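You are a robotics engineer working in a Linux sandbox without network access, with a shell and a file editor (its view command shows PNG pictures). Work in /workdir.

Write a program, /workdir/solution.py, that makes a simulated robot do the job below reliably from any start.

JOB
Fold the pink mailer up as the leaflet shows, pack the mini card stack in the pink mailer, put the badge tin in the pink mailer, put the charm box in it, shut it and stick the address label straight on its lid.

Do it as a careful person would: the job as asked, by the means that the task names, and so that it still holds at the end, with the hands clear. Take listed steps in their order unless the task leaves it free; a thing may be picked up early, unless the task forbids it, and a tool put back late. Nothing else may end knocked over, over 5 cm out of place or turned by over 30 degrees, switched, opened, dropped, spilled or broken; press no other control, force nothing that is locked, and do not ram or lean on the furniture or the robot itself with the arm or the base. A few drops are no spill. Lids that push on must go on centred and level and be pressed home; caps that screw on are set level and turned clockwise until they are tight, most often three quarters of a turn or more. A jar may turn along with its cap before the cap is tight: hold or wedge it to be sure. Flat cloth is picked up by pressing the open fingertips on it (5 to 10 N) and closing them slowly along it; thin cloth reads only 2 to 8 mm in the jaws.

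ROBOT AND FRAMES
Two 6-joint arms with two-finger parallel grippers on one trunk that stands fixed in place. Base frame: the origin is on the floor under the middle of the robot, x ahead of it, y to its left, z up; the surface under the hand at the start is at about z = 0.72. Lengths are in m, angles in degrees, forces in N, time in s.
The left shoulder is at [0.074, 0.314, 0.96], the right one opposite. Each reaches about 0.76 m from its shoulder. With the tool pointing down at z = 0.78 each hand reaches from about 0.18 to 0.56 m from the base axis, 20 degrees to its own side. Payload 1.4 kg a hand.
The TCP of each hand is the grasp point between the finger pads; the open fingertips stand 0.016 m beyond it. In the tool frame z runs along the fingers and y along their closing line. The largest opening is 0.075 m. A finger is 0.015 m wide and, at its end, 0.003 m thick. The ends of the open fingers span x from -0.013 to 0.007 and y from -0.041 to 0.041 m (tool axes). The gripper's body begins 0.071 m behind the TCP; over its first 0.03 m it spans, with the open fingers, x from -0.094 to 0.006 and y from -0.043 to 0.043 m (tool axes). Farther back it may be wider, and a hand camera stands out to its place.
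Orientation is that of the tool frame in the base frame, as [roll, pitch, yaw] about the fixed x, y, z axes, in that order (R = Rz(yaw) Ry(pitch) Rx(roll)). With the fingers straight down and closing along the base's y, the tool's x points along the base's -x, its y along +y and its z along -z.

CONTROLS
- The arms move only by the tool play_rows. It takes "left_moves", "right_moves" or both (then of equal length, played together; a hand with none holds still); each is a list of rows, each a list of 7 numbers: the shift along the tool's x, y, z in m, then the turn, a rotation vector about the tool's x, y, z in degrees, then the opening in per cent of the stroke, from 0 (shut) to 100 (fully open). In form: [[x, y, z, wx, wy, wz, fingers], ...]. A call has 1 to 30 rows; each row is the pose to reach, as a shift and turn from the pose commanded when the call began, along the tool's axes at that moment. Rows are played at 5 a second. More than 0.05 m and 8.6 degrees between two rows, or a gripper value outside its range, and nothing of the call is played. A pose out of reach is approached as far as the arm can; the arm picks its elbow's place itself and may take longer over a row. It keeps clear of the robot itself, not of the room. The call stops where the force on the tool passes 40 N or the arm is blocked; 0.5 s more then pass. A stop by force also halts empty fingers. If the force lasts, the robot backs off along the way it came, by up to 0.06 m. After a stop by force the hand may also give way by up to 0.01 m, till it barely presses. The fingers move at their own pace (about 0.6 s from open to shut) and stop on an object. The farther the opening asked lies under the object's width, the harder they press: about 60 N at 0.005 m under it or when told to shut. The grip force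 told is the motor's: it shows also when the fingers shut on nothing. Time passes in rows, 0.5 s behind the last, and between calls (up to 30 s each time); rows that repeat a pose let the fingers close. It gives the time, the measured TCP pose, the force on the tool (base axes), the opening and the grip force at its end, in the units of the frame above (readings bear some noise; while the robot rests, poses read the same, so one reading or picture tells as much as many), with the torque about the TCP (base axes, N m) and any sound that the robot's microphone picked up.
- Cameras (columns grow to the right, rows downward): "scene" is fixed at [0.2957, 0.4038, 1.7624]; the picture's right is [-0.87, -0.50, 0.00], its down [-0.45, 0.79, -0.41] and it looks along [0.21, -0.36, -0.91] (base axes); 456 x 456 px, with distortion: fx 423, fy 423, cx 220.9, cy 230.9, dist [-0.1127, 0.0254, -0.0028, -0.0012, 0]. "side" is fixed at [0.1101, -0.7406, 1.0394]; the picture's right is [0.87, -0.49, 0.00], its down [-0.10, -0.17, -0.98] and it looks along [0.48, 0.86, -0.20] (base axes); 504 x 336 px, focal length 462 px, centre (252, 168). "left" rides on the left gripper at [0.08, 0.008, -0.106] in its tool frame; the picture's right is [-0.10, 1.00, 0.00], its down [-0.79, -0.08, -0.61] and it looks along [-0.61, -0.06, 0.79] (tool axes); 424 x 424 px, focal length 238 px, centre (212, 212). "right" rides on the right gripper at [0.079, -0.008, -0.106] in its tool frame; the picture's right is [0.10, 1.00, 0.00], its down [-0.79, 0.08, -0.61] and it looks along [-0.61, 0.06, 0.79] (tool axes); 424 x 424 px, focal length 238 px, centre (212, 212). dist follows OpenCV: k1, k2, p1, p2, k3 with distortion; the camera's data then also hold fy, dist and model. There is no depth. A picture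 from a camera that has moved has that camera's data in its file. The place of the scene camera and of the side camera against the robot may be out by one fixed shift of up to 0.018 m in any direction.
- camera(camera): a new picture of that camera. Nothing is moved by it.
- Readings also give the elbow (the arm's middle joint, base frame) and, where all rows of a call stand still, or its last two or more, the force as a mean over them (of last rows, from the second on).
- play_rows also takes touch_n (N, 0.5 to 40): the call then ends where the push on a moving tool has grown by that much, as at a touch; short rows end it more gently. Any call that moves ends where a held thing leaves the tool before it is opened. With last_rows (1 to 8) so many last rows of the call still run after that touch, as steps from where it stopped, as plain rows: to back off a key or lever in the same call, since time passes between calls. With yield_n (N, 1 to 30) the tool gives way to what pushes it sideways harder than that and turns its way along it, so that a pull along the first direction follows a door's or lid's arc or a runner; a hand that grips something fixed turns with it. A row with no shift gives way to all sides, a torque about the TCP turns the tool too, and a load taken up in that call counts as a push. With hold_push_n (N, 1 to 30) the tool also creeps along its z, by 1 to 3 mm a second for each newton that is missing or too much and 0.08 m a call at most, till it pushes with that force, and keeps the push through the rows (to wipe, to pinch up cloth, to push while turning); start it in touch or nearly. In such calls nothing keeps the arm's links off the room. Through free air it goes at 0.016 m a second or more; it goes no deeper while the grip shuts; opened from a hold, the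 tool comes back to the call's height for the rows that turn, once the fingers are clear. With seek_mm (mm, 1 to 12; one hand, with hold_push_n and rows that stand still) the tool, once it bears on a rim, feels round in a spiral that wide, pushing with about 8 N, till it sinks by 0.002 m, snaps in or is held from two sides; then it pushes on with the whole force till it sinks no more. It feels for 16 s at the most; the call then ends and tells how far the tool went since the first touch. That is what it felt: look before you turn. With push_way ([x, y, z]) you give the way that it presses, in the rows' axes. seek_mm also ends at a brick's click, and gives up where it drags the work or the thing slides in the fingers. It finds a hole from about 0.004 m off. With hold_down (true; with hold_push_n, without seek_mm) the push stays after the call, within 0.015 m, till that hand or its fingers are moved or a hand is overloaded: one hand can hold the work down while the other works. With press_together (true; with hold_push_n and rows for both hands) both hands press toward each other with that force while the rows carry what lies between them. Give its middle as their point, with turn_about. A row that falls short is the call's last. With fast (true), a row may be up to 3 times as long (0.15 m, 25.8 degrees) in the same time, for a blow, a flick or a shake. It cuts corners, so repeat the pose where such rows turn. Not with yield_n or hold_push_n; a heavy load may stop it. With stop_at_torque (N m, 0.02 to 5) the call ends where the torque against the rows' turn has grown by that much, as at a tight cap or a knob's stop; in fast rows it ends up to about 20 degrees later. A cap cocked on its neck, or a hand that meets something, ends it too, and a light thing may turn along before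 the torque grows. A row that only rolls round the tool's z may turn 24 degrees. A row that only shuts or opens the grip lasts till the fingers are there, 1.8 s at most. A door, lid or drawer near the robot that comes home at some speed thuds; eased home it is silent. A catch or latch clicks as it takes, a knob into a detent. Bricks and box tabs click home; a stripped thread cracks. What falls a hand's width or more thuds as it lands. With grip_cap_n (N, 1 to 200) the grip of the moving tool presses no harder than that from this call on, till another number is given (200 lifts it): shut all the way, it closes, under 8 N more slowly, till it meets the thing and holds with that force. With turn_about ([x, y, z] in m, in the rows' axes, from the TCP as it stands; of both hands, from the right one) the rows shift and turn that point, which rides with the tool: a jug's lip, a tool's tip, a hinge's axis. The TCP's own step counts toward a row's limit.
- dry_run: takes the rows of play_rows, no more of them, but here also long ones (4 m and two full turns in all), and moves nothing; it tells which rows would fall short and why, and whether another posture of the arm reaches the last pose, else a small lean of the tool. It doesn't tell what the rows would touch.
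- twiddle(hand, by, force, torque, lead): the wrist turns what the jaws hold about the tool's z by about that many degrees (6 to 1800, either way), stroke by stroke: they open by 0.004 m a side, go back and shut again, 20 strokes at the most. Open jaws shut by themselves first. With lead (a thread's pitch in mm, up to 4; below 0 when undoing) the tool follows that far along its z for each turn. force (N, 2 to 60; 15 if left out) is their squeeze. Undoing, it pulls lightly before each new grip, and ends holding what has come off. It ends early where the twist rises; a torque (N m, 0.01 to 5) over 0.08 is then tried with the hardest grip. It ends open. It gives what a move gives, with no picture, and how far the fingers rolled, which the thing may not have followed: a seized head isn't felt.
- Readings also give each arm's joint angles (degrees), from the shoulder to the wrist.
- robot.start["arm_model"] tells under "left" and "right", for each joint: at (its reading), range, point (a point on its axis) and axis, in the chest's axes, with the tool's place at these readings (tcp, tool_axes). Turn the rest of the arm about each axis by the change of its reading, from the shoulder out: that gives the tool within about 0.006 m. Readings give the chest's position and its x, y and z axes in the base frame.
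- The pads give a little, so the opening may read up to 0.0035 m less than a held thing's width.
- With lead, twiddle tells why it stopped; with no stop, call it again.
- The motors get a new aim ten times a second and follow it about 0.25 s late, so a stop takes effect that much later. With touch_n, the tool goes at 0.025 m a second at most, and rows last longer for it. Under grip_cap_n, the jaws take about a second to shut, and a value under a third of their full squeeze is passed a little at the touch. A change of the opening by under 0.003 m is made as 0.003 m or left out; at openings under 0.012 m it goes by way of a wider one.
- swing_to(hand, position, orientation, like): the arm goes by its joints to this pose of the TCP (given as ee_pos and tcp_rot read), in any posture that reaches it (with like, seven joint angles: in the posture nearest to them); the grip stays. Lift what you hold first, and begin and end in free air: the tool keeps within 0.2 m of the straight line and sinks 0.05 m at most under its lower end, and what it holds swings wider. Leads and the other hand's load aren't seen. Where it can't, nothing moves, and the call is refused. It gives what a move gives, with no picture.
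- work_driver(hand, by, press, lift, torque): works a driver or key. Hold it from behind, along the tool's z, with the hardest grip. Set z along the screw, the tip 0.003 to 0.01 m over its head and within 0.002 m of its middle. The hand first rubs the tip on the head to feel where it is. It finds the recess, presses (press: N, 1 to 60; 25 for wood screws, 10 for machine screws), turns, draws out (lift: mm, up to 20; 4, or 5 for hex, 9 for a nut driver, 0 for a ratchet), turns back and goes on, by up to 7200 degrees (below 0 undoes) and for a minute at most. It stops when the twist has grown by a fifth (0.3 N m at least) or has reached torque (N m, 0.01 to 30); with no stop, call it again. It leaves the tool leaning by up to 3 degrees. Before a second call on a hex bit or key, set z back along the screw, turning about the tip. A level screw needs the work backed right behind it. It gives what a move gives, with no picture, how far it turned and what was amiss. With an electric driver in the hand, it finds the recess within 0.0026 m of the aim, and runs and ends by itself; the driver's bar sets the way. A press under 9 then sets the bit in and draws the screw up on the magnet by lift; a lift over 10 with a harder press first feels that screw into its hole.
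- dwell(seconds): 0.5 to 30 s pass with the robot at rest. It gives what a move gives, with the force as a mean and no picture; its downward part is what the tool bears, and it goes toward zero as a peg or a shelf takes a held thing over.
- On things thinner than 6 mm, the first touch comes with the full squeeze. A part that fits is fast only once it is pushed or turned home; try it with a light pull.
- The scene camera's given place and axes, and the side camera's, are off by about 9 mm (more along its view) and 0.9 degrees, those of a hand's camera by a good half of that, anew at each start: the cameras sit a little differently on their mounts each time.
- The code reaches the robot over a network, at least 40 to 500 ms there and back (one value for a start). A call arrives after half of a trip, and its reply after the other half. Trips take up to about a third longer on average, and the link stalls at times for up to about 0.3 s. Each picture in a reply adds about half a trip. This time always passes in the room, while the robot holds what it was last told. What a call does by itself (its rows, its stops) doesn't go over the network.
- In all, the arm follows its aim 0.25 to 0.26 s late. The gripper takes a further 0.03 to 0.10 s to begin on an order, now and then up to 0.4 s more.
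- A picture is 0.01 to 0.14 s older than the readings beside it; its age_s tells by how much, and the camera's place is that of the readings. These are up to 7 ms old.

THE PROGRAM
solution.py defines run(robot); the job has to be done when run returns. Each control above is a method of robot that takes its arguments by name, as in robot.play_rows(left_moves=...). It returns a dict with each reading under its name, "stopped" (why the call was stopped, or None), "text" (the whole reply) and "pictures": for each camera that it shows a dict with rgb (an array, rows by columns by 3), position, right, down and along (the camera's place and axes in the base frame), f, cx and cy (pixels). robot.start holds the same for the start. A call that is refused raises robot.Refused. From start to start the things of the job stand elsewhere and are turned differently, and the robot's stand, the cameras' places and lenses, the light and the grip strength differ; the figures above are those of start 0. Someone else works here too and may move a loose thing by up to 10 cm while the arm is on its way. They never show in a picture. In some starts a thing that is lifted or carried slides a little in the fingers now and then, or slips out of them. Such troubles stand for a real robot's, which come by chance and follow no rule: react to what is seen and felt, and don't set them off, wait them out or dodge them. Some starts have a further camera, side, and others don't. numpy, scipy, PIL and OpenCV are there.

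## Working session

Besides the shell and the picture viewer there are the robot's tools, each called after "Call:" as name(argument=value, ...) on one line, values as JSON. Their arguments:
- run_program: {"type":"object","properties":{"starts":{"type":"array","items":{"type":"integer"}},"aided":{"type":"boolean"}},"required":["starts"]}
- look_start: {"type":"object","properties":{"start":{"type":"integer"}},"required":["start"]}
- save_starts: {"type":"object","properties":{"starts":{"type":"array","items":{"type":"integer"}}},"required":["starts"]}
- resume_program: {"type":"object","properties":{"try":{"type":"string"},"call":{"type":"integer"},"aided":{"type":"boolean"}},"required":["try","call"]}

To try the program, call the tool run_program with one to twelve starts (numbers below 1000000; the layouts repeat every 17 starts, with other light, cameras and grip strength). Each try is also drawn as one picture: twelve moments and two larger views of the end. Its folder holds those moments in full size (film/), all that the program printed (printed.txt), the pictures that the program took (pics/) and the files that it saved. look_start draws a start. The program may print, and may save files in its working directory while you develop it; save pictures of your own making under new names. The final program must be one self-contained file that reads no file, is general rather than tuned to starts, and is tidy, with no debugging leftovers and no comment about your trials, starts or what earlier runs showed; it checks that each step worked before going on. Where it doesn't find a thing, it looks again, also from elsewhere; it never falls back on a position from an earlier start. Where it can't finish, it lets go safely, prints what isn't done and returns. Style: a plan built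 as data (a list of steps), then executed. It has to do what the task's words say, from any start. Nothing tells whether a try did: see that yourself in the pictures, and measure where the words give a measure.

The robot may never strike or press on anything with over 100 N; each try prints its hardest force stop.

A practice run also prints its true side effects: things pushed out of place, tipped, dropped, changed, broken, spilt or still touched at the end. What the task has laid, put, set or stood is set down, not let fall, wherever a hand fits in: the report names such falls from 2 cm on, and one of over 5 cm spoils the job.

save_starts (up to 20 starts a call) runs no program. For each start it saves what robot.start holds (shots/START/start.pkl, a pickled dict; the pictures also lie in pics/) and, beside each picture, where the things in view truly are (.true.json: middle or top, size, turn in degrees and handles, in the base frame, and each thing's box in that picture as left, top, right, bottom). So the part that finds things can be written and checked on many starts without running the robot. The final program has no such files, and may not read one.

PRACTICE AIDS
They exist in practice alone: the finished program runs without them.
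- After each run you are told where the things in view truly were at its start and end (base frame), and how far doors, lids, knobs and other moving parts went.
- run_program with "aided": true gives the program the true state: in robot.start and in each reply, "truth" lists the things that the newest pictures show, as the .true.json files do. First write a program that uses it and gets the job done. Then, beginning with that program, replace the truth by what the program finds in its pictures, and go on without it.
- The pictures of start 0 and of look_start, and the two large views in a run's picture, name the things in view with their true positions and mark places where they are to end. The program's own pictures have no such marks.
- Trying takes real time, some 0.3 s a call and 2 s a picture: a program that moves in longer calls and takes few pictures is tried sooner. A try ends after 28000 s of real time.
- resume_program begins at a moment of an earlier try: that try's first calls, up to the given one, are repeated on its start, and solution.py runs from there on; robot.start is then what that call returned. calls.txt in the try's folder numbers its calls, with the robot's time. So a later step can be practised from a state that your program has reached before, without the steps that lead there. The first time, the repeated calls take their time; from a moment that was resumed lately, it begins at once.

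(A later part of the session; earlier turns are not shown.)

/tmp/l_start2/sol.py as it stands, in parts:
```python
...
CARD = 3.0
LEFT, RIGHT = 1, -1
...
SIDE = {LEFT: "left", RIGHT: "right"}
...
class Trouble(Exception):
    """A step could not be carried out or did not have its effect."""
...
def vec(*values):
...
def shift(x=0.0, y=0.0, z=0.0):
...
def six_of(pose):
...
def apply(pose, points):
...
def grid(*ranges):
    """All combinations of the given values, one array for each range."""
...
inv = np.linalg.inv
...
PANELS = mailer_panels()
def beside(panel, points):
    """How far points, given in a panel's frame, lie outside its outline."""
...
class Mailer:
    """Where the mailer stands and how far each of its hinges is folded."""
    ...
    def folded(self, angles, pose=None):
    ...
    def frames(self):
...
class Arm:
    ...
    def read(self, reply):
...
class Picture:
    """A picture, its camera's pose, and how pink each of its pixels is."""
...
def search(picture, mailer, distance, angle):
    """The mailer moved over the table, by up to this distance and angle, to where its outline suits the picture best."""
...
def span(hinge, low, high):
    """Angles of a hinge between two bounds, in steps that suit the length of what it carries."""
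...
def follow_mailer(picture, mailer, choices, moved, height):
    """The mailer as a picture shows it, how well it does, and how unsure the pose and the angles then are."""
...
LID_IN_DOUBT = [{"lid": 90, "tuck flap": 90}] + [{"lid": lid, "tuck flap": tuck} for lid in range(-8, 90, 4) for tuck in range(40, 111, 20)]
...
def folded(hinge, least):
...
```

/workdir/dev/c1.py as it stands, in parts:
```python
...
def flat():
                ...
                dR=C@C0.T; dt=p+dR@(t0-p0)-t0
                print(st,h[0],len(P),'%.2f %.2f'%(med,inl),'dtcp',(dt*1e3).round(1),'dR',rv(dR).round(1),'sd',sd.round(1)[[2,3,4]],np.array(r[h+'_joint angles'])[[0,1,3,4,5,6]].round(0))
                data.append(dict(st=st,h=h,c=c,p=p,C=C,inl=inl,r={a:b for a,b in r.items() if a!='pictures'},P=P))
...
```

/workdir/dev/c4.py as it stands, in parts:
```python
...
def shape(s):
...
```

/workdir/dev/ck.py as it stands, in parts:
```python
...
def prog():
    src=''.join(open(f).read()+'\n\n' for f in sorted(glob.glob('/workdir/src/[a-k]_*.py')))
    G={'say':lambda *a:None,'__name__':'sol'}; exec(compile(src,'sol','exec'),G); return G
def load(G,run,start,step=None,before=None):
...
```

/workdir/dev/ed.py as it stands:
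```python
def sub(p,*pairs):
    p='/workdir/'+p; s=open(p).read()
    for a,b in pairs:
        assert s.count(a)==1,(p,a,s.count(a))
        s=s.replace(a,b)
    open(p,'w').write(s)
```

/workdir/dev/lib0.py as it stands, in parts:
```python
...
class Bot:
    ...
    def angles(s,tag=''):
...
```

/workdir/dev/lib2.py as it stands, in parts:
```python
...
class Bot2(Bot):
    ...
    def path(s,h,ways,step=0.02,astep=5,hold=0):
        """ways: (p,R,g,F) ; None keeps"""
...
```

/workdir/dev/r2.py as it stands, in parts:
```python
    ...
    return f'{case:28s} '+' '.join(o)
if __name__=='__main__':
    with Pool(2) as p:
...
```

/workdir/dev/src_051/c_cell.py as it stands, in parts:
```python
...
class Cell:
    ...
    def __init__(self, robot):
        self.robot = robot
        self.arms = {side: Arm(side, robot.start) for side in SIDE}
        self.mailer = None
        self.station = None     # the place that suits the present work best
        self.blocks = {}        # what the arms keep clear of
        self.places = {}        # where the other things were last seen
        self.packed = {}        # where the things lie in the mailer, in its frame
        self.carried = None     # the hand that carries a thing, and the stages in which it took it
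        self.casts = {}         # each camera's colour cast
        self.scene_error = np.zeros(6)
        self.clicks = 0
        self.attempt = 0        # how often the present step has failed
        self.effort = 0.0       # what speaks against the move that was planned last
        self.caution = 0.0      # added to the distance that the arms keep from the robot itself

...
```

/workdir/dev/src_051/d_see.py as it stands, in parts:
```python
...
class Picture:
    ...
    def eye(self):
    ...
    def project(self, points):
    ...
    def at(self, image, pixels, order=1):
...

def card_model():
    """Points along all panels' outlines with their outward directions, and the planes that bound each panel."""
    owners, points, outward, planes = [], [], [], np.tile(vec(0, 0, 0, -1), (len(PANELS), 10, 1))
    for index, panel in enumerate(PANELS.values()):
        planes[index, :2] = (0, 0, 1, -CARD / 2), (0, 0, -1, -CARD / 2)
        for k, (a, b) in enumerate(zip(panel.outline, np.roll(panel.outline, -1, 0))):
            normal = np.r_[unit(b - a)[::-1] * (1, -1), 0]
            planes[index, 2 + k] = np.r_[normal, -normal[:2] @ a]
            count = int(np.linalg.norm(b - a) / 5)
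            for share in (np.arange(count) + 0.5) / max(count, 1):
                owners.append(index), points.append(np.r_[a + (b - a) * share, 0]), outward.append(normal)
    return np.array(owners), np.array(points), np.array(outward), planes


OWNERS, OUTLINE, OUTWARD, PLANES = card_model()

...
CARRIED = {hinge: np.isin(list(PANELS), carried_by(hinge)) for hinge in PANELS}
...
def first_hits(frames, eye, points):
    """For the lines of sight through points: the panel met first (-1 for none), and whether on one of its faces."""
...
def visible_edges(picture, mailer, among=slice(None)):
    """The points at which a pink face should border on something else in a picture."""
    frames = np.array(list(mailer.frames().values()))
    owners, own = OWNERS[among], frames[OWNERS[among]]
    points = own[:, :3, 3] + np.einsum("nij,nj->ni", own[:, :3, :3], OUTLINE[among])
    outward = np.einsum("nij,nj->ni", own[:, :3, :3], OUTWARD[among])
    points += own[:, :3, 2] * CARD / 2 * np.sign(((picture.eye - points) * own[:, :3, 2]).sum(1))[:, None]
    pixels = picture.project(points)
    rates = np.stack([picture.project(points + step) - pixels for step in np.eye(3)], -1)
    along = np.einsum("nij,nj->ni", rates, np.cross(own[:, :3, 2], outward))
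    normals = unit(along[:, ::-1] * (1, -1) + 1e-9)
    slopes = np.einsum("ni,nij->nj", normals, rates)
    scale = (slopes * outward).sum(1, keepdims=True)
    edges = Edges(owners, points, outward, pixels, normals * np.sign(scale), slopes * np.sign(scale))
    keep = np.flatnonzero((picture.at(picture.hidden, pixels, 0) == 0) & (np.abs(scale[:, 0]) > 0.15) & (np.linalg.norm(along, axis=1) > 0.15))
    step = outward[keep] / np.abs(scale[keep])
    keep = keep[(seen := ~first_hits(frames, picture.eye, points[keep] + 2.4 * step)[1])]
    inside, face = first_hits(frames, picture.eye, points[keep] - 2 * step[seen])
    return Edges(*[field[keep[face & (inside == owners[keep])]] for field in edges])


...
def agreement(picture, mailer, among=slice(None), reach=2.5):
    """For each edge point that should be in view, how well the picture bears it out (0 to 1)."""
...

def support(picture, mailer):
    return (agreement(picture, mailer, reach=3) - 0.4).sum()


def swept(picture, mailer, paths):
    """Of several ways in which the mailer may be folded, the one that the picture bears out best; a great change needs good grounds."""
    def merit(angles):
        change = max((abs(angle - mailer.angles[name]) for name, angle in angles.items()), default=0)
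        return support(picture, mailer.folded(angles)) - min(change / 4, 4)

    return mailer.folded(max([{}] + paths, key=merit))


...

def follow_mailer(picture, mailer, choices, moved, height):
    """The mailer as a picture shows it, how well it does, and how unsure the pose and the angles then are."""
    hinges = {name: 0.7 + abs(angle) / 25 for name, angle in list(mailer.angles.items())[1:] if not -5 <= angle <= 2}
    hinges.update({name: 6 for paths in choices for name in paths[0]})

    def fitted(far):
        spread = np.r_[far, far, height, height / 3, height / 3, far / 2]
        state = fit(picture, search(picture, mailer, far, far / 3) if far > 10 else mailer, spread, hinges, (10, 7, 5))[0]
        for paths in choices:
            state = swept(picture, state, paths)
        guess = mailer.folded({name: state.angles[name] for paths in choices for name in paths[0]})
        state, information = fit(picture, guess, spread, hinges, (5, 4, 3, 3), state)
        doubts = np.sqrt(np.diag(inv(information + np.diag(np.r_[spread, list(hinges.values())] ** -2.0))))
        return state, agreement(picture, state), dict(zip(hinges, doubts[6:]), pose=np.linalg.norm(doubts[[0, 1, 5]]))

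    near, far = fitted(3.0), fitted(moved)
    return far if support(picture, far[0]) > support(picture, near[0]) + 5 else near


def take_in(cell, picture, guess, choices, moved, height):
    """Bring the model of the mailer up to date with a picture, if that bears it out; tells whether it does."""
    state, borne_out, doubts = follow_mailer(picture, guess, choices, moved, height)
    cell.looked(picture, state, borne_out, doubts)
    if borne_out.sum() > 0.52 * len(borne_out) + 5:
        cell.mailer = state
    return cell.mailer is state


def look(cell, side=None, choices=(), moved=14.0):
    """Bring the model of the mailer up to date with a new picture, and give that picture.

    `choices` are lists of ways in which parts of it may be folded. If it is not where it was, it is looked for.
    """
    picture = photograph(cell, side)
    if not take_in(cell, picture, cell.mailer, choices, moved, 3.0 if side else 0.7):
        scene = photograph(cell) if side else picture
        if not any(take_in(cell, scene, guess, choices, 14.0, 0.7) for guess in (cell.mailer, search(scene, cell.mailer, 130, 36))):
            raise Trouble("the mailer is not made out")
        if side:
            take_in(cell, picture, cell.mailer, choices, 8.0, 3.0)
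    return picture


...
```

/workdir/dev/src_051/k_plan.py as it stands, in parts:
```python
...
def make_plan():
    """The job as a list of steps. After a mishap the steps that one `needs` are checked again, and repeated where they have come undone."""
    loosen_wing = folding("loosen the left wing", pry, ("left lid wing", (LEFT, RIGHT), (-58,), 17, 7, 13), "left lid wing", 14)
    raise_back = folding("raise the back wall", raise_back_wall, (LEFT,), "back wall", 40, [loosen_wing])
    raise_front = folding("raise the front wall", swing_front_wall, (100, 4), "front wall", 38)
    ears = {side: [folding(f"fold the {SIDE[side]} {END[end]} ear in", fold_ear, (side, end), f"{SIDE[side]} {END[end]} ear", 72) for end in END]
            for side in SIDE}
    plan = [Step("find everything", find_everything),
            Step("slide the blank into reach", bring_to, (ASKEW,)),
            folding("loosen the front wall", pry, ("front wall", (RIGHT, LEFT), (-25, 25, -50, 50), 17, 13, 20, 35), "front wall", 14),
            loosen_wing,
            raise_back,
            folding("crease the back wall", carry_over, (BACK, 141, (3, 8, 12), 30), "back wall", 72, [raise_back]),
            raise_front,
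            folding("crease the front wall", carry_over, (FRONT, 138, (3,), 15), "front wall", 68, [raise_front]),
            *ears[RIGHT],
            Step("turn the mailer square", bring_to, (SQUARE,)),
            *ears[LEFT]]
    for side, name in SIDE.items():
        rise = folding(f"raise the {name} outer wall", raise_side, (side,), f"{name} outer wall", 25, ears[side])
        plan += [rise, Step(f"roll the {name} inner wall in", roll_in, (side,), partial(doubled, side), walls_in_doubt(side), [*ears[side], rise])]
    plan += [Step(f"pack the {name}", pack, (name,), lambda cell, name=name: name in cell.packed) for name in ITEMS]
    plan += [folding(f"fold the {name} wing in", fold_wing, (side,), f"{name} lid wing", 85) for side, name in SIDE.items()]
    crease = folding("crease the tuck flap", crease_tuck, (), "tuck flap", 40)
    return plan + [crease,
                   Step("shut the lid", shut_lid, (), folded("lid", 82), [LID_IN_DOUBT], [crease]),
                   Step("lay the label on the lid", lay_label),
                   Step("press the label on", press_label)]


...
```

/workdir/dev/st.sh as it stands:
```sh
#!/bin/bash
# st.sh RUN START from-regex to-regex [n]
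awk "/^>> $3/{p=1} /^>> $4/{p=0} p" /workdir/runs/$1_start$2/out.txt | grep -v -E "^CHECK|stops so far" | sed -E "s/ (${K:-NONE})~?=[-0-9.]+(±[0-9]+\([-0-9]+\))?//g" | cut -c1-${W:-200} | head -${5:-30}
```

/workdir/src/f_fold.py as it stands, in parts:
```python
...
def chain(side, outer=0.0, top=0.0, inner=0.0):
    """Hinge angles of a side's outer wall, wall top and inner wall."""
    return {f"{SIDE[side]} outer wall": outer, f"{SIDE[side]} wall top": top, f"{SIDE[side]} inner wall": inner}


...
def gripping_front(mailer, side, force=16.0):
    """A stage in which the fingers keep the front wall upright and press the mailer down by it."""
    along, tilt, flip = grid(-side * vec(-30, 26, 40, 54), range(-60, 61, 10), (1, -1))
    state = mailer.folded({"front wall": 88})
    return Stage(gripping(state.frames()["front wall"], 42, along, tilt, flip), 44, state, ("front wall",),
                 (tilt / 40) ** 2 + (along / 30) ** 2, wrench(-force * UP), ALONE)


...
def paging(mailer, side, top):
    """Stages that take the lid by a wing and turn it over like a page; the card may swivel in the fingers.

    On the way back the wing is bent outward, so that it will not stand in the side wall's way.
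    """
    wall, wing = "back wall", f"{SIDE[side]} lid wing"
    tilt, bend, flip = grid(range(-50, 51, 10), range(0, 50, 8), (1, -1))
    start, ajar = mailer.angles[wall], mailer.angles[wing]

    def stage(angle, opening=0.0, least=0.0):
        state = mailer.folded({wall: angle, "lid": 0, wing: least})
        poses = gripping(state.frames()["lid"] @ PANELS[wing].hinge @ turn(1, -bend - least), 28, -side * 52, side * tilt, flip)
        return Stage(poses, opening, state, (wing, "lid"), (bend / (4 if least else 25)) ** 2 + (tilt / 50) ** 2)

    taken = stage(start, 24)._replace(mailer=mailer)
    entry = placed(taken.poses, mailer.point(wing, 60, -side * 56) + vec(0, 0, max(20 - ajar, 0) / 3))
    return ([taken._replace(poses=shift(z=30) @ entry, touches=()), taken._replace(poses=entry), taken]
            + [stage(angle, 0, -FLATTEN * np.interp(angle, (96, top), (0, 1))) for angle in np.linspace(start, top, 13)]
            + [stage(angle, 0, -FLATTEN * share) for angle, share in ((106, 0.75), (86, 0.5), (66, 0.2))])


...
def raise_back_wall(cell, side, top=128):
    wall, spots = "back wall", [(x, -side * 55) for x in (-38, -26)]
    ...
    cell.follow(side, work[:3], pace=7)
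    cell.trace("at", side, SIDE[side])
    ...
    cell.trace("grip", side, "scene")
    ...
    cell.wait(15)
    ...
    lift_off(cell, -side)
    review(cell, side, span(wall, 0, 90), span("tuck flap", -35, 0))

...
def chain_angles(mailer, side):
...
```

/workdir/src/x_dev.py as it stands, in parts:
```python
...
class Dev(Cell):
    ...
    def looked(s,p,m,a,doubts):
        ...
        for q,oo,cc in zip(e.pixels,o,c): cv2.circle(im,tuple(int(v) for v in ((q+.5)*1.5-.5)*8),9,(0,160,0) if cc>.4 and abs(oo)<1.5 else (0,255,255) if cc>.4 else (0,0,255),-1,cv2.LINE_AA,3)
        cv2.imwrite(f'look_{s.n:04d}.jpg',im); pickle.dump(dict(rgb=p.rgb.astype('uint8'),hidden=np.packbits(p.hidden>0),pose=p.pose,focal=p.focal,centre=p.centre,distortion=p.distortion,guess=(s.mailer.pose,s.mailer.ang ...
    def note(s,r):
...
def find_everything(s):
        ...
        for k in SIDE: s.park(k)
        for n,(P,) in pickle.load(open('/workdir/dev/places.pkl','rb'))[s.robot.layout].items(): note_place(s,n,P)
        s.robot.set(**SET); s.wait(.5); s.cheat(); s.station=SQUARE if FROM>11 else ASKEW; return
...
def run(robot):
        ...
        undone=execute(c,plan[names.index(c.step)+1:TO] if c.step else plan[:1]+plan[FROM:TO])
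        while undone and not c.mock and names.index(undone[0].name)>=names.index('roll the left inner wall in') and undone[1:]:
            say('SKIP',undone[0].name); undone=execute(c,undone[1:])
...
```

View /workdir/v/a.png

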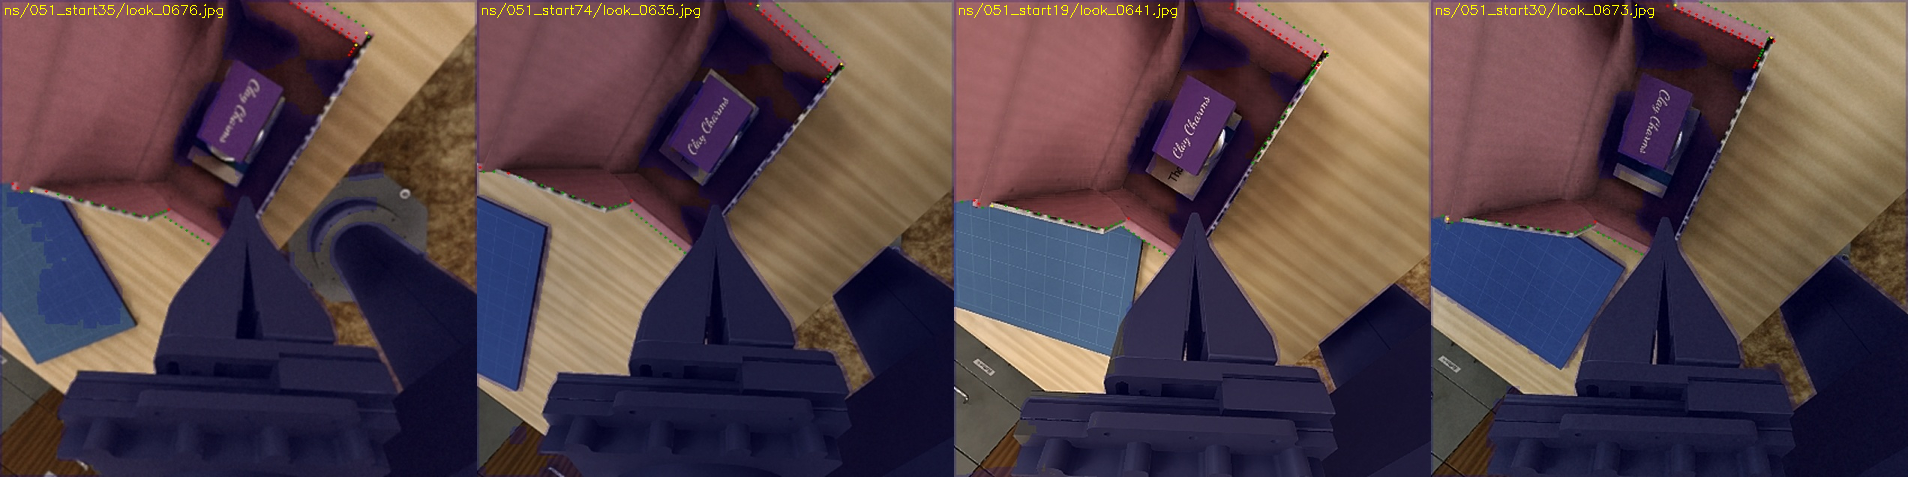

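```bash
cd /workdir/dev; cat > ev.py <<'E'
"""re-run the looks of a run offline"""
import sys,re,os; sys.path.insert(0,'/workdir/dev'); from ck import *
from multiprocessing import Pool
np.set_printoptions(precision=1,suppress=True,linewidth=200)
G=prog(); globals().update(G)
def pic(d):
    p=Picture(dict(rgb=d['rgb'],f=1,cx=0,cy=0,position=[0,0,0],right=[1,0,0],down=[0,1,0],along=[0,0,1]))
    p.pose,p.focal,p.centre,p.distortion=d['pose'],d['focal'],d['centre'],d['distortion']; p.hidden=np.unpackbits(d['hidden'])[:p.pink.size].reshape(p.pink.shape); return p
def choices(step):
    w=step.split(); s=LEFT if 'left' in w else RIGHT
    if 'wing in' in step: return [span(f'{SIDE[s]} lid wing',0,120)]
    if 'ear in' in step: return [span(f'{w[3]} wall',60,95),span(' '.join(w[2:5]),0,110)]
    if step=='crease the tuck flap': return [span('lid',-20,20),span('tuck flap',0,90)]
    if step=='shut the lid': return [LID_IN_DOUBT]
    if 'outer wall' in step: return [span(f'{SIDE[s]} outer wall',0,70)]
    if step=='raise the front wall': return [span('front wall',0,90)]
    if step=='raise the back wall': return [span('back wall',0,90),span('tuck flap',-35,0)]
    if step.startswith('crease'): return [span(f'{w[2]} wall',40,92),[{f"{n} {w[2]} ear":a for n in SIDE.values()} for a in range(-24,1,4)]]
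    return []
def items(run,start):
    out=[];step=None;cur=[]
    for l in open(f'/workdir/runs/{run}_start{start}/out.txt'):
        if l.startswith('>>'): step=l[3:l.index(' [')]; cur=[]; after=None
        elif l.startswith('   look #'):
            n=int(l.split('#')[1].split()[0]); cur.append(n); after=after or n
        elif l.startswith('#'):
            if ' done ' in l or ' then ' in l: out+=[(run,start,step,n,n==after and ' done ' in l) for n in dict.fromkeys(cur)]; cur=[]
            else: after=None
    return out
def one(it):
    run,start,step,n,rev=it; d=pickle.load(open(f'/workdir/runs/{run}_start{start}/look_{n:04d}.pkl','rb')); p=pic(d); g,t=Mailer(*d['guess']),Mailer(*d['true']); scene=p.rgb.shape[0]==456
    locked=set()
    for s in SIDE:
        if min(chain_angles(t,s))>70 and not step.startswith('roll the '+SIDE[s]) : locked|={*chain(s),f'{SIDE[s]} front ear',f'{SIDE[s]} back ear'}
    if 'locked' in follow_mailer.__code__.co_varnames: g=g.folded(dict.fromkeys(locked,90)); kw=dict(locked=locked)
    else: kw={}
    m,a,_=follow_mailer(p,g,choices(step) if rev else [],14.,.7 if scene else 3.,**kw)
    e=six_of(inv(t.pose)@m.pose); bad={k:(round(m.angles[k]),round(t.angles[k])) for P in choices(step) for k in P[0] if rev and abs(m.angles[k]-t.angles[k])>8}
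    iou=[overlap(p,x) for x in (g,g.folded({},shift(40)@g.pose),g.folded({},shift(y=50)@g.pose))] if 'overlap' in G else [0,0,0]
    return it,scene,len(a),a.sum(),e,bad,iou
if __name__=='__main__':
    pat=sys.argv[1]; its=[i for s in (85,35,19,20,38,74,25,27,28,30,31,33) for i in items('051',s) if re.search(pat,i[2]) and (i[4] or sys.argv[2]=='all')]
    with Pool(2) as P: R=P.map(one,its)
    pickle.dump(R,open('/tmp/ev.pkl','wb'))
    for step in dict.fromkeys(r[0][2] for r in R):
        for sc in (False,True):
            X=[r for r in R if r[0][2]==step and r[1]==sc]
            if not X: continue
            ok=[r for r in X if r[3]>.52*r[2]+5]; E=np.array([r[4][[0,1,5]] for r in ok]+[[0,0,0]]); I=np.array([r[6] for r in X])
            print(f'{step[:28]:28s}',' S'[sc],len(X),'ok',len(ok),'agree %.2f'%np.mean([r[3]/max(r[2],1) for r in X]),'rms',np.sqrt((E**2).mean(0)),'max',abs(E).max(0),'iou %.2f/%.2f'%(I[:,0].min(),np.median(I[:,0])),'%.2f %.2f'%tuple(np.median(I[:,1:],0)),*[(r[0][1],r[5]) for r in ok if r[5]])
E
time timeout 280 python3 ev.py 'pack|wing in|tuck|shut|label' all
```

```text
real	0m0.461s
user	0m0.594s
sys	0m0.052s
```

```bash
cd /workdir/dev; sed -i "s/elif l.startswith('   look #'):/elif l.lstrip().startswith('look #'):/" ev.py; grep -m3 "look #" ../runs/051_start20/out.txt | cut -c1-60; sed -i "s/^if __name__=='__main__':/if __name__=='__main__' and print(len(items('051',20))) is None:/" ev.py; time timeout 280 python3 ev.py 'pack|wing in|tuck|shut|label' all
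```

```text
   look #57 125 0.93 d[ 0.6  0.7  0.1  0.  -0.1  0.1] moved[
   look #60 180 0.90 d[ 1.9 -1.5  0.8 -0.2 -0.2 -0.4] moved[
   look #65 88 0.91 d[ 0.5 -1.7  0.6 -0.1 -0.1 -0.3] moved[-
real	0m0.401s
user	0m0.571s
sys	0m0.032s
```

```bash
cd /workdir/dev; sed -i "s/exec(compile(src,'sol','exec'),G); return G/exec(compile(src,'sol','exec'),G); return {k:v for k,v in G.items() if not k.startswith('__')}/" ck.py; sed -i "s/ and print(len(items('051',20))) is None//" ev.py; time timeout 280 python3 ev.py 'pack|wing in|tuck|shut|label' all
```

```text
pack the mini card stack       18 ok 6 agree 0.59 rms [1.8 0.8 0.5] max [3.8 1.1 0.7] iou 0.00/0.00 0.00 0.00
pack the mini card stack     S 4 ok 0 agree 0.74 rms [0. 0. 0.] max [0 0 0] iou 0.00/0.00 0.00 0.00
pack the badge tin             14 ok 9 agree 0.67 rms [1.6 2.2 0.4] max [3.8 4.9 1. ] iou 0.00/0.00 0.00 0.00
pack the badge tin           S 2 ok 0 agree 0.85 rms [0. 0. 0.] max [0 0 0] iou 0.00/0.00 0.00 0.00
pack the charm box             14 ok 9 agree 0.65 rms [1.6 2.1 0.5] max [4.  3.6 1. ] iou 0.00/0.00 0.00 0.00
pack the charm box           S 1 ok 0 agree 1.00 rms [0. 0. 0.] max [0 0 0] iou 0.00/0.00 0.00 0.00
fold the left wing in          48 ok 34 agree 0.66 rms [2.1 2.8 0.5] max [6.5 9.2 1.2] iou 0.00/0.00 0.00 0.00
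fold the right wing in         44 ok 32 agree 0.69 rms [1.  1.7 0.4] max [2.4 3.2 0.9] iou 0.00/0.00 0.00 0.00 (19, {'right lid wing': (94, 103)})
fold the right wing in       S 1 ok 0 agree 0.26 rms [0. 0. 0.] max [0 0 0] iou 0.00/0.00 0.00 0.00
crease the tuck flap           40 ok 35 agree 0.71 rms [1.4 1.8 0.6] max [2.8 6.5 1.5] iou 0.00/0.00 0.00 0.00
shut the lid                   51 ok 35 agree 0.64 rms [1.4 1.7 0.5] max [3.2 4.1 1.6] iou 0.00/0.00 0.00 0.00 (20, {'tuck flap': (100, 88)}) (27, {'tuck flap': (100, 88)}) (28, {'tuck flap': (100, 88)})
press the label on             25 ok 23 agree 0.69 rms [1.6 1.8 0.4] max [4.  4.6 1. ] iou 0.00/0.00 0.00 0.00
press the label on           S 24 ok 24 agree 0.89 rms [3.7 2.4 0.5] max [8.6 9.2 1.1] iou 0.00/0.00 0.00 0.00
lay the label on the lid       12 ok 4 agree 0.53 rms [1.  0.5 0.3] max [1.4 0.7 0.7] iou 0.00/0.00 0.00 0.00
real	0m31.441s
user	0m59.316s
sys	0m2.596s
```

```bash
cd /workdir/dev; cat > /tmp/e.py <<'E'
from ed import sub
sub('src/d_see.py',
('''def card_model():
    """Points along all panels' outlines with their outward directions, and the planes that bound each panel."""
    owners, points, outward, planes = [], [], [], np.tile(vec(0, 0, 0, -1), (len(PANELS), 10, 1))''',
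'''def card_model():
    """Points along all panels' outlines, their outward directions, whether they lie on creases, and the planes that bound each panel."""
    owners, points, outward, planes = [], [], [], np.tile(vec(0, 0, 0, -1), (len(PANELS), 10, 1))'''),
('''    return np.array(owners), np.array(points), np.array(outward), planes


OWNERS, OUTLINE, OUTWARD, PLANES = card_model()''',
'''    flat = Mailer(np.eye(4)).frames()
    beyond = np.array([apply(list(flat.values())[i], point + normal / 2) for i, point, normal in zip(owners, points, outward)])
    creased = np.any([beside(name, apply(inv(frame), beyond)) < 0 for name, frame in flat.items()], axis=0)
    return np.array(owners), np.array(points), np.array(outward), creased, planes


OWNERS, OUTLINE, OUTWARD, CREASED, PLANES = card_model()'''),
('''    step = outward[keep] / np.abs(scale[keep])
    keep = keep[(seen := ~first_hits(frames, picture.eye, points[keep] + 2.4 * step)[1])]
    inside, face = first_hits(frames, picture.eye, points[keep] - 2 * step[seen])
''','''    step = outward / np.maximum(np.abs(scale), 0.15)
    keep = keep[~first_hits(frames, picture.eye, (points + 2.4 * step)[keep])[1]]
    folds = keep[CREASED[among][keep]]
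    keep = np.setdiff1d(keep, folds[first_hits(frames, picture.eye, (points + 2.4 * step + 1.5 * CARD * outward)[folds])[0] >= 0])
    inside, face = first_hits(frames, picture.eye, (points - 2 * step)[keep])
'''),
('''def support(picture, mailer):
    return (agreement(picture, mailer, reach=3) - 0.4).sum()
''','''def support(picture, mailer, among=slice(None)):
    return (agreement(picture, mailer, among, 3) - 0.4).sum()


def overlap(picture, mailer):
    """How far the pink in a picture and the mailer's expected shape cover each other (0 to 1)."""
    x, y = grid(range(-240, 241, 8), range(-240, 241, 8))
    points = apply(mailer.pose, np.c_[x, y, 0 * x])
    points = points[picture.at(picture.hidden, picture.project(points), 0) == 0]
    expected = first_hits(np.array(list(mailer.frames().values())), picture.eye, points)[0] >= 0
    seen = picture.at(picture.pink, picture.project(points)) > 0.3
    return (expected & seen).sum() / ((expected | seen).sum() + 5)
'''),
('''    def merit(angles):
        change = max((abs(angle - mailer.angles[name]) for name, angle in angles.items()), default=0)
        return support(picture, mailer.folded(angles)) - min(change / 4, 4)

    return mailer.folded(max([{}] + paths, key=merit))
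''','''    def change(angles):
        return max((abs(angle - mailer.angles[name]) for name, angle in angles.items()), default=0)

    def shown(angles):
        return change(angles) < 12 or support(picture, mailer.folded(angles), np.any([CARRIED[name] for name in angles], axis=0)[OWNERS]) > 2

    ranked = sorted([{}] + paths, key=lambda angles: min(change(angles) / 4, 4) - support(picture, mailer.folded(angles)))
    return mailer.folded(next(filter(shown, ranked)))
'''),
('''def follow_mailer(picture, mailer, choices, moved, height):''','''def follow_mailer(picture, mailer, choices, moved, height, locked):'''),
('''    hinges = {name: 0.7 + abs(angle) / 25 for name, angle in list(mailer.angles.items())[1:] if not -5 <= angle <= 2}
''','''    choices = [paths for paths in choices if not locked & set(paths[0])]
    hinges = {name: 0.7 + abs(angle) / 25 for name, angle in mailer.angles.items() if name not in locked and not -5 <= angle <= 2}
'''),
('''follow_mailer(picture, guess, choices, moved, height)''','''follow_mailer(picture, guess, choices, moved, height, cell.locked)'''),
)
sub('src/c_cell.py',('''        self.blocks = {} ''','''        self.locked = set()     # the hinges that cannot turn any more
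        self.blocks = {} '''))
E
python3 /tmp/e.py 2>&1 || (cp /tmp/e.py e_tmp.py; python3 e_tmp.py); time timeout 280 python3 ev.py 'pack|wing in|tuck|shut|label' all
```

```text
Traceback (most recent call last):
  File "/tmp/e.py", line 1, in <module>
    from ed import sub
ModuleNotFoundError: No module named 'ed'
pack the mini card stack       18 ok 17 agree 0.79 rms [1.9 1.8 0.4] max [4.3 3.  0.8] iou 0.93/0.96 0.88 0.92
pack the mini card stack     S 4 ok 0 agree 0.74 rms [0. 0. 0.] max [0 0 0] iou 0.37/0.84 0.35 0.51
pack the badge tin             14 ok 14 agree 0.82 rms [1.1 1.9 0.5] max [2.  3.4 1. ] iou 0.90/0.92 0.84 0.83
pack the badge tin           S 2 ok 0 agree 0.97 rms [0. 0. 0.] max [0 0 0] iou 0.67/0.72 0.36 0.48
pack the charm box             14 ok 13 agree 0.84 rms [1.2 2.5 0.4] max [2.3 6.2 0.8] iou 0.89/0.91 0.84 0.81
pack the charm box           S 1 ok 0 agree 1.00 rms [0. 0. 0.] max [0 0 0] iou 0.84/0.84 0.36 0.54
fold the left wing in          48 ok 43 agree 0.80 rms [2.2 1.7 0.4] max [6.6 4.7 1. ] iou 0.66/0.94 0.55 0.65 (28, {'left lid wing': (94, 103)})
fold the right wing in         44 ok 44 agree 0.85 rms [1.3 1.6 0.5] max [2.8 3.2 1. ] iou 0.78/0.93 0.74 0.64 (31, {'right lid wing': (94, 103)})
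fold the right wing in       S 1 ok 0 agree 0.45 rms [0. 0. 0.] max [0 0 0] iou 0.84/0.84 0.53 0.46
crease the tuck flap           40 ok 40 agree 0.85 rms [1.4 1.3 0.6] max [2.8 3.5 1.5] iou 0.71/0.91 0.70 0.73
shut the lid                   51 ok 47 agree 0.81 rms [1.7 4.3 0.6] max [ 4.1 27.   2.1] iou 0.62/0.94 0.50 0.69 (20, {'tuck flap': (100, 88)}) (28, {'tuck flap': (100, 88)}) (31, {'tuck flap': (100, 88)})
press the label on             25 ok 25 agree 0.86 rms [1.5 1.1 0.4] max [3.8 2.6 0.8] iou 0.68/0.86 0.46 0.44
press the label on           S 24 ok 24 agree 0.93 rms [3.2 1.2 0.5] max [7.2 2.7 1.4] iou 0.58/0.78 0.42 0.44
lay the label on the lid       12 ok 10 agree 0.74 rms [1.9 1.1 0.3] max [2.7 1.7 0.7] iou 0.64/0.70 0.43 0.47
real	0m45.057s
user	1m26.300s
sys	0m2.723s
```

```bash
cd /workdir/dev; cat > e_tmp.py <<'E'
from ed import sub
import re
s=open('../src/d_see.py').read()
a=s.index('def overlap('); b=s.index('def swept(')
open('../src/d_see.py','w').write(s[:a]+s[b:])
sub('src/d_see.py',
('''        if not any(take_in(cell, scene, guess, choices, 14.0, 0.7) for guess in (cell.mailer, search(scene, cell.mailer, 130, 36))):
            raise Trouble("the mailer is not made out")
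        if side:
            take_in(cell, picture, cell.mailer, choices, 8.0, 3.0)
''','''        if any(take_in(cell, scene, guess, choices, 14.0, 0.7) for guess in (cell.mailer, search(scene, cell.mailer, 130, 36))):
            if side:
                take_in(cell, picture, cell.mailer, choices, 8.0, 3.0)
        elif sum((agreement(each, cell.mailer, reach=5) - 0.4).sum() for each in (picture, scene)) < 0:
            raise Trouble("the mailer is not made out")
'''))
E
python3 e_tmp.py; python3 - <<'E'
import pickle
for r in pickle.load(open('/tmp/ev.pkl','rb')):
    if abs(r[4][:2]).max()>6 or r[3]<=.52*r[2]+5 and not r[1]: print(r[0][1:],r[1],r[2],round(r[3]/max(r[2],1),2),r[4].round(0))
E
time timeout 400 python3 ev.py 'loosen|raise|crease the [bf]|ear in|roll|slide|square' all
```

```text
(35, 'shut the lid', 739, False) False 93 0.62 [-3. 27. -3. -0.  1. -2.]
(35, 'shut the lid', 751, False) False 36 0.65 [-0. -1.  0. -0.  0.  0.]
(19, 'pack the mini card stack', 527, False) False 24 0.52 [ 3.  6.  2. -0. -1.  1.]
(19, 'pack the charm box', 581, False) False 25 0.71 [-3. -2.  2.  0. -1.  0.]
(19, 'fold the left wing in', 619, True) False 101 0.84 [-7. -0.  1.  1.  0.  1.]
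(19, 'fold the left wing in', 620, False) False 88 0.8 [-6. -0.  1.  1.  0.  0.]
(19, 'press the label on', 718, False) True 67 0.93 [ 6.  2. -1. -0. -0.  1.]
(20, 'fold the left wing in', 587, False) False 20 0.46 [ 0. -1.  1.  1.  0.  0.]
(20, 'fold the left wing in', 588, False) False 26 0.55 [ 0. -1.  0.  1.  0. -0.]
(74, 'fold the left wing in', 599, False) False 31 0.55 [-1.  1.  2.  0. -0. -0.]
(74, 'fold the left wing in', 600, False) False 32 0.54 [ 1.  1.  2.  0.  0. -1.]
(74, 'shut the lid', 667, False) False 56 0.59 [ 3. -1. -0.  0.  0. -1.]
(74, 'shut the lid', 704, False) False 76 0.58 [-1.  0.  0. -0. -0. -1.]
(74, 'shut the lid', 705, False) False 76 0.58 [-1.  0.  0. -0. -0. -1.]
(27, 'lay the label on the lid', 763, False) False 46 0.59 [ 0. -1. -1.  0.  0.  0.]
(27, 'lay the label on the lid', 764, False) False 47 0.58 [ 0. -1. -1.  0.  0.  0.]
(30, 'pack the charm box', 620, False) False 41 0.78 [-1. -6.  2.  0.  0.  1.]
(33, 'fold the left wing in', 651, False) False 20 0.67 [-3. -0.  3.  1.  1.  1.]
(33, 'press the label on', 768, False) True 43 0.96 [ 7.  1.  3. -0. -1.  0.]
(33, 'press the label on', 796, False) True 45 0.96 [ 7.  0.  1.  0. -0.  1.]
slide the blank into reach     86 ok 85 agree 0.93 rms [1.6 1.3 0.4] max [3.6 3.6 1. ] iou 0.00/0.00 0.00 0.00
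loosen the front wall          52 ok 49 agree 0.80 rms [1.2 2.3 0.6] max [2.6 4.7 1.2] iou 0.00/0.00 0.00 0.00
loosen the left wing           59 ok 59 agree 0.87 rms [1.9 1.2 0.5] max [4.1 4.  0.9] iou 0.00/0.00 0.00 0.00
raise the back wall            36 ok 36 agree 0.95 rms [1.2 1.4 0.5] max [2.9 4.1 1.2] iou 0.00/0.00 0.00 0.00
crease the back wall           40 ok 40 agree 0.91 rms [1.2 1.3 0.5] max [3.  3.4 0.9] iou 0.00/0.00 0.00 0.00 (27, {'right back ear': (0, -14)})
raise the front wall           36 ok 36 agree 0.89 rms [1.2 1.3 0.5] max [3.  2.3 1.1] iou 0.00/0.00 0.00 0.00
crease the front wall          42 ok 42 agree 0.90 rms [1.9 1.4 0.4] max [9.  4.3 0.9] iou 0.00/0.00 0.00 0.00
fold the right front ear in    38 ok 38 agree 0.90 rms [1.  1.3 0.4] max [2.2 3.4 0.9] iou 0.00/0.00 0.00 0.00
fold the right back ear in     60 ok 60 agree 0.92 rms [1.7 1.1 0.5] max [5.2 2.2 1.1] iou 0.00/0.00 0.00 0.00
turn the mailer square         22 ok 22 agree 0.90 rms [1.4 1.2 0.5] max [3.9 3.2 1.2] iou 0.00/0.00 0.00 0.00
fold the left front ear in     51 ok 51 agree 0.91 rms [1.7 1.4 0.3] max [4.8 3.6 1. ] iou 0.00/0.00 0.00 0.00 (28, {'front wall': (92, 72)})
fold the left back ear in      36 ok 36 agree 0.90 rms [1.3 1.6 0.3] max [2.6 3.5 0.7] iou 0.00/0.00 0.00 0.00
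raise the left outer wall      46 ok 46 agree 0.91 rms [1.7 1.4 0.5] max [4.4 3.7 1.1] iou 0.00/0.00 0.00 0.00
roll the left inner wall in    72 ok 72 agree 0.89 rms [1.6 2.  0.5] max [4.  5.3 1. ] iou 0.00/0.00 0.00 0.00
raise the right outer wall     55 ok 55 agree 0.89 rms [1.2 1.7 0.5] max [2.8 3.4 0.9] iou 0.00/0.00 0.00 0.00
roll the right inner wall in   51 ok 51 agree 0.84 rms [1.6 1.7 0.5] max [6.3 3.9 1.1] iou 0.00/0.00 0.00 0.00
real	1m20.266s
user	2m31.743s
sys	0m6.833s
```

```bash
cd /workdir; export K="tf|rlw|rwt|lwt|liw|riw"; f(){ W=175 dev/st.sh 051 "$@" | grep -v -E "^   (NO WAY|level)" | sed -E 's/ +/ /g; s/ moved\[[^]]*\]//' ; }; echo 25; f 25 'loosen the left' 'raise the back' 200 | grep -E "^>>|slide|TROUBLE|then|done"; f 25 'crease the front' 'fold the right front' 200 | grep -v -E "look|thread" | head -24; echo 28; f 28 'fold the right back' 'turn the' 200 | grep -E "^>>|slide|TROUBLE|then|done"; f 28 'fold the left front' 'fold the left back' 200 | grep -v -E "look" | head -14
```

```text
25
>> loosen the left wing [6 min, cpu 22 s]
 slide 33 [ 23.6 -13.6 6.4]
 slide 14 [ 7.1 -2.1 4.1]
 TROUBLE the arms cannot get at the work
#131 t213 then | [ 363. -129. 722.] 29.0 0 fw=24
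>> loosen the left wing [7 min, cpu 24 s]
 slide 61 [-30.6 49.7 -6. ]
 slide 14 [ 2.1 -13.8 0.6]
#184 t278 done | [ 420. -162. 722.] 37.0 0 fw~=24 llw=20
>> crease the front wall [15 min, cpu 35 s]
#266 t482 in tip[-108.4 -58.1 31.4] err[-1. 1.2 0.4] F[-0.7 -1.5 0.8] w0.0 lag [6. 1.] | [ 425. -157. 721.] 36.0 0 rfe=1.2 fw=45 rbe~=-13 bw=82 low=0.6 lbe=-13 llw=-4.
#268 t486 over tip[-23.8 -33. 27.1] err[-6.8 1. -9.2] F[-5.5 -0.1 1.9] w0.0 lag [10. 2.] | [ 447. -146. 721.] 51.0 0 rfe=1.2 fw=88 rbe~=-13 bw=82 lbe=-13 llw=-4.0
#270 t487 bear tip[-24.3 -33.3 22.1] err[ -8.2 0.6 -13.3] F[-4. -0.7 2.3] w0.0 lag [8. 1.] | [ 447. -146. 721.] 51.0 0 rfe=1.2 fw=82 rbe~=-13 bw=82 lbe=-13 llw=-4.0
#272 t503 held tip[-24. -34.3 20.4] err[ -8. -0.4 -14.9] F[-2.3 -0.6 0.3] w0.0 lag [8. 1.] | [ 449. -144. 721.] 52.0 0 rfe=1.2 fw=74 rbe~=-13 bw=82 lbe=-12 llw=-4.0
 TROUBLE it has not come out as it should
#279 t520 then | [ 449. -143. 722.] 53.0 0 rfe~=1.2 fw=55 rbe~=-13 bw=82 lbe=-12 llw=-4.0
>> crease the front wall [18 min, cpu 42 s]
#294 t552 in tip[-96.9 -51.4 40.8] err[0.9 1. 0.5] F[-0.7 -1. 0.4] w0.0 lag [6. 1.] | [ 449. -143. 721.] 53.0 0 rfe=1.2 fw=55 rbe~=-12 bw=82 lbe=-12 llw=-4.0
#296 t556 over tip[-24.4 -33.5 26.6] err[-7.5 0.4 -9.7] F[-3.7 -0.3 2.2] w0.0 lag [10. 2.] | [ 466. -127. 721.] 66.0 0 rfe=1.2 fw=90 rbe~=-12 bw=81 lbe=-12 llw=-4.0
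#298 t557 bear tip[-24.4 -33.8 20.1] err[ -8.4 0.1 -15.3] F[-4.7 0.3 1.9] w0.0 lag [9. 1.] | [ 467. -127. 721.] 67.0 0 rfe=1.2 fw=82 rbe~=-12 bw=81 lbe=-12 llw=-4.0
#300 t572 held tip[-23.1 -35.2 19.6] err[ -7.1 -1.3 -15.7] F[-3.4 0.4 1.1] w0.0 lag [9. 1.] | [ 468. -124. 721.] 68.0 0 rfe=1.2 fw=76 rbe~=-12 bw=81 lbe=-12 llw=-3.9
 TROUBLE it has not come out as it should
#308 t589 then | [ 468. -124. 721.] 68.0 0 rfe=1.2 fw=55 rbe=-12 bw=81 lbe~=-12 llw=-3.9
>> crease the front wall [20 min, cpu 49 s]
#323 t621 in tip[-97.8 -52.7 39.4] err[ 0.5 0.2 -0.5] F[-0.9 -1.6 0.6] w0.0 lag [6. 1.] | [ 468. -124. 721.] 68.0 0 rfe=1.2 fw=55 rbe~=-12 bw=81 lbe=-12 llw=-3.9
#325 t625 over tip[-17.7 -32.9 35.6] err[-0.7 1. -0.6] F[-3.2 2.8 3.6] w0.0 lag [11. 1.] | [ 471. -120. 721.] 71.0 0 fw=131 rbe~=-12 bw=81 lbe=-12 llw=-3.9
#327 t626 bear tip[-14.5 -32.3 35. ] err[ 1.6 1.6 -0.4] F[-3. 1.4 4.6] w0.0 lag [19. 1.] | [ 471. -120. 721.] 71.0 0 rfe=-1.1 fw=135 rbe~=-12 lfe=-1.1 bw=81 lbe=-12 llw
#329 t642 held tip[-13.9 -32.2 34.5] err[ 2.1 1.7 -0.9] F[-2. 3.4 5.3] w0.0 lag [19. 1.] | [ 471. -120. 721.] 71.0 0 rfe=-2.3 fw=136 rbe=-12 lfe=-2.3 bw=81 lbe=-12 llw=
#336 t657 done | [ 470. -120. 721.] 71.0 0 rfe=-1.3 fw=80 rbe=-12 lfe=-1.3 bw=81 lbe~=-12 llw=-3.9
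28
>> fold the right back ear in [18 min, cpu 41 s]
 slide 66 [39.5 -6.2 17.5]
 slide 4 [-1.8 -2.4 -0.7]
 TROUBLE the arms cannot get at the work
#290 t578 then | [344. -79. 721.] 14.0 0 rbe~=-10 bw=78 rfe=92 fw=73 lbe=-10 llw=-4.2 lfe=-0.8
>> fold the right back ear in [20 min, cpu 74 s]
#316 t640 done | [344. -79. 721.] 14.0 0 rbe=91 bw=71 rfe=92 fw=73 lbe~=-10 llw=-4.2 lfe~=-0.8
>> fold the left front ear in [22 min, cpu 79 s]
 thread left 0.6s room 10 effort 13 {'mailer': (-3, 3)} -100/-80/48
 thread right 1.1s room 34 effort 8 {} 100/90/24
#333 t673 in tip[-81.2 122.3 13.2] err[-0.8 2.9 -0.9] F[-1. 2.4 2.7] w0.0 lag [5. 1.] | [383. -77. 721.] 10.0 0 rbe=91 bw=71 rfe=92 fw=74 lbe~=-10 llw~=-4.2 lfe=-0.8
#336 t686 held tip[-53.3 69.7 10.1] err[-15.9 12.5 -13.6] F[-2.6 3.3 2.5] w0.0 lag [19. 4.] | [383. -77. 721.] 10.0 0 rbe=91 bw=71 rfe=92 fw=93 lbe=-10 llw~=-4.2 lfe=20
 thread left 0.2s room 13 effort 0 {} -150/20/24
 TROUBLE it has not come out as it should
#343 t701 then | [385. -76. 721.] 8.0 0 rbe=91 bw=71 rfe=92 fw=83 lbe~=-10 llw=-4.2 lfe=7.4
 thread right 0.3s room 37 effort 0 {} 111/-39/24
>> fold the left front ear in [24 min, cpu 84 s]
 thread left 0.6s room 12 effort 11 {} -100/-80/48 -100/-100/48
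 thread right 1.0s room 59 effort 8 {} -20/-0/12
#357 t730 in tip[-77.3 121.9 18.2] err[-1.6 2.5 -1.3] F[-0.9 1.9 3. ] w0.0 lag [5. 0.] | [385. -76. 721.] 8.0 0 rbe=91 bw=71 rfe=92 fw=83 lbe~=-10 llw~=-4.2 lfe=7.4
#360 t743 held tip[-37.3 59. 18.2] err[-3.3 1.9 -2.5] F[1.2 0.4 1.3] w0.0 lag [9. 2.] | [384. -76. 721.] 8.0 0 rbe=90 bw=71 rfe=92 fw=72 lbe=-10 llw~=-4.2 lfe=152
```

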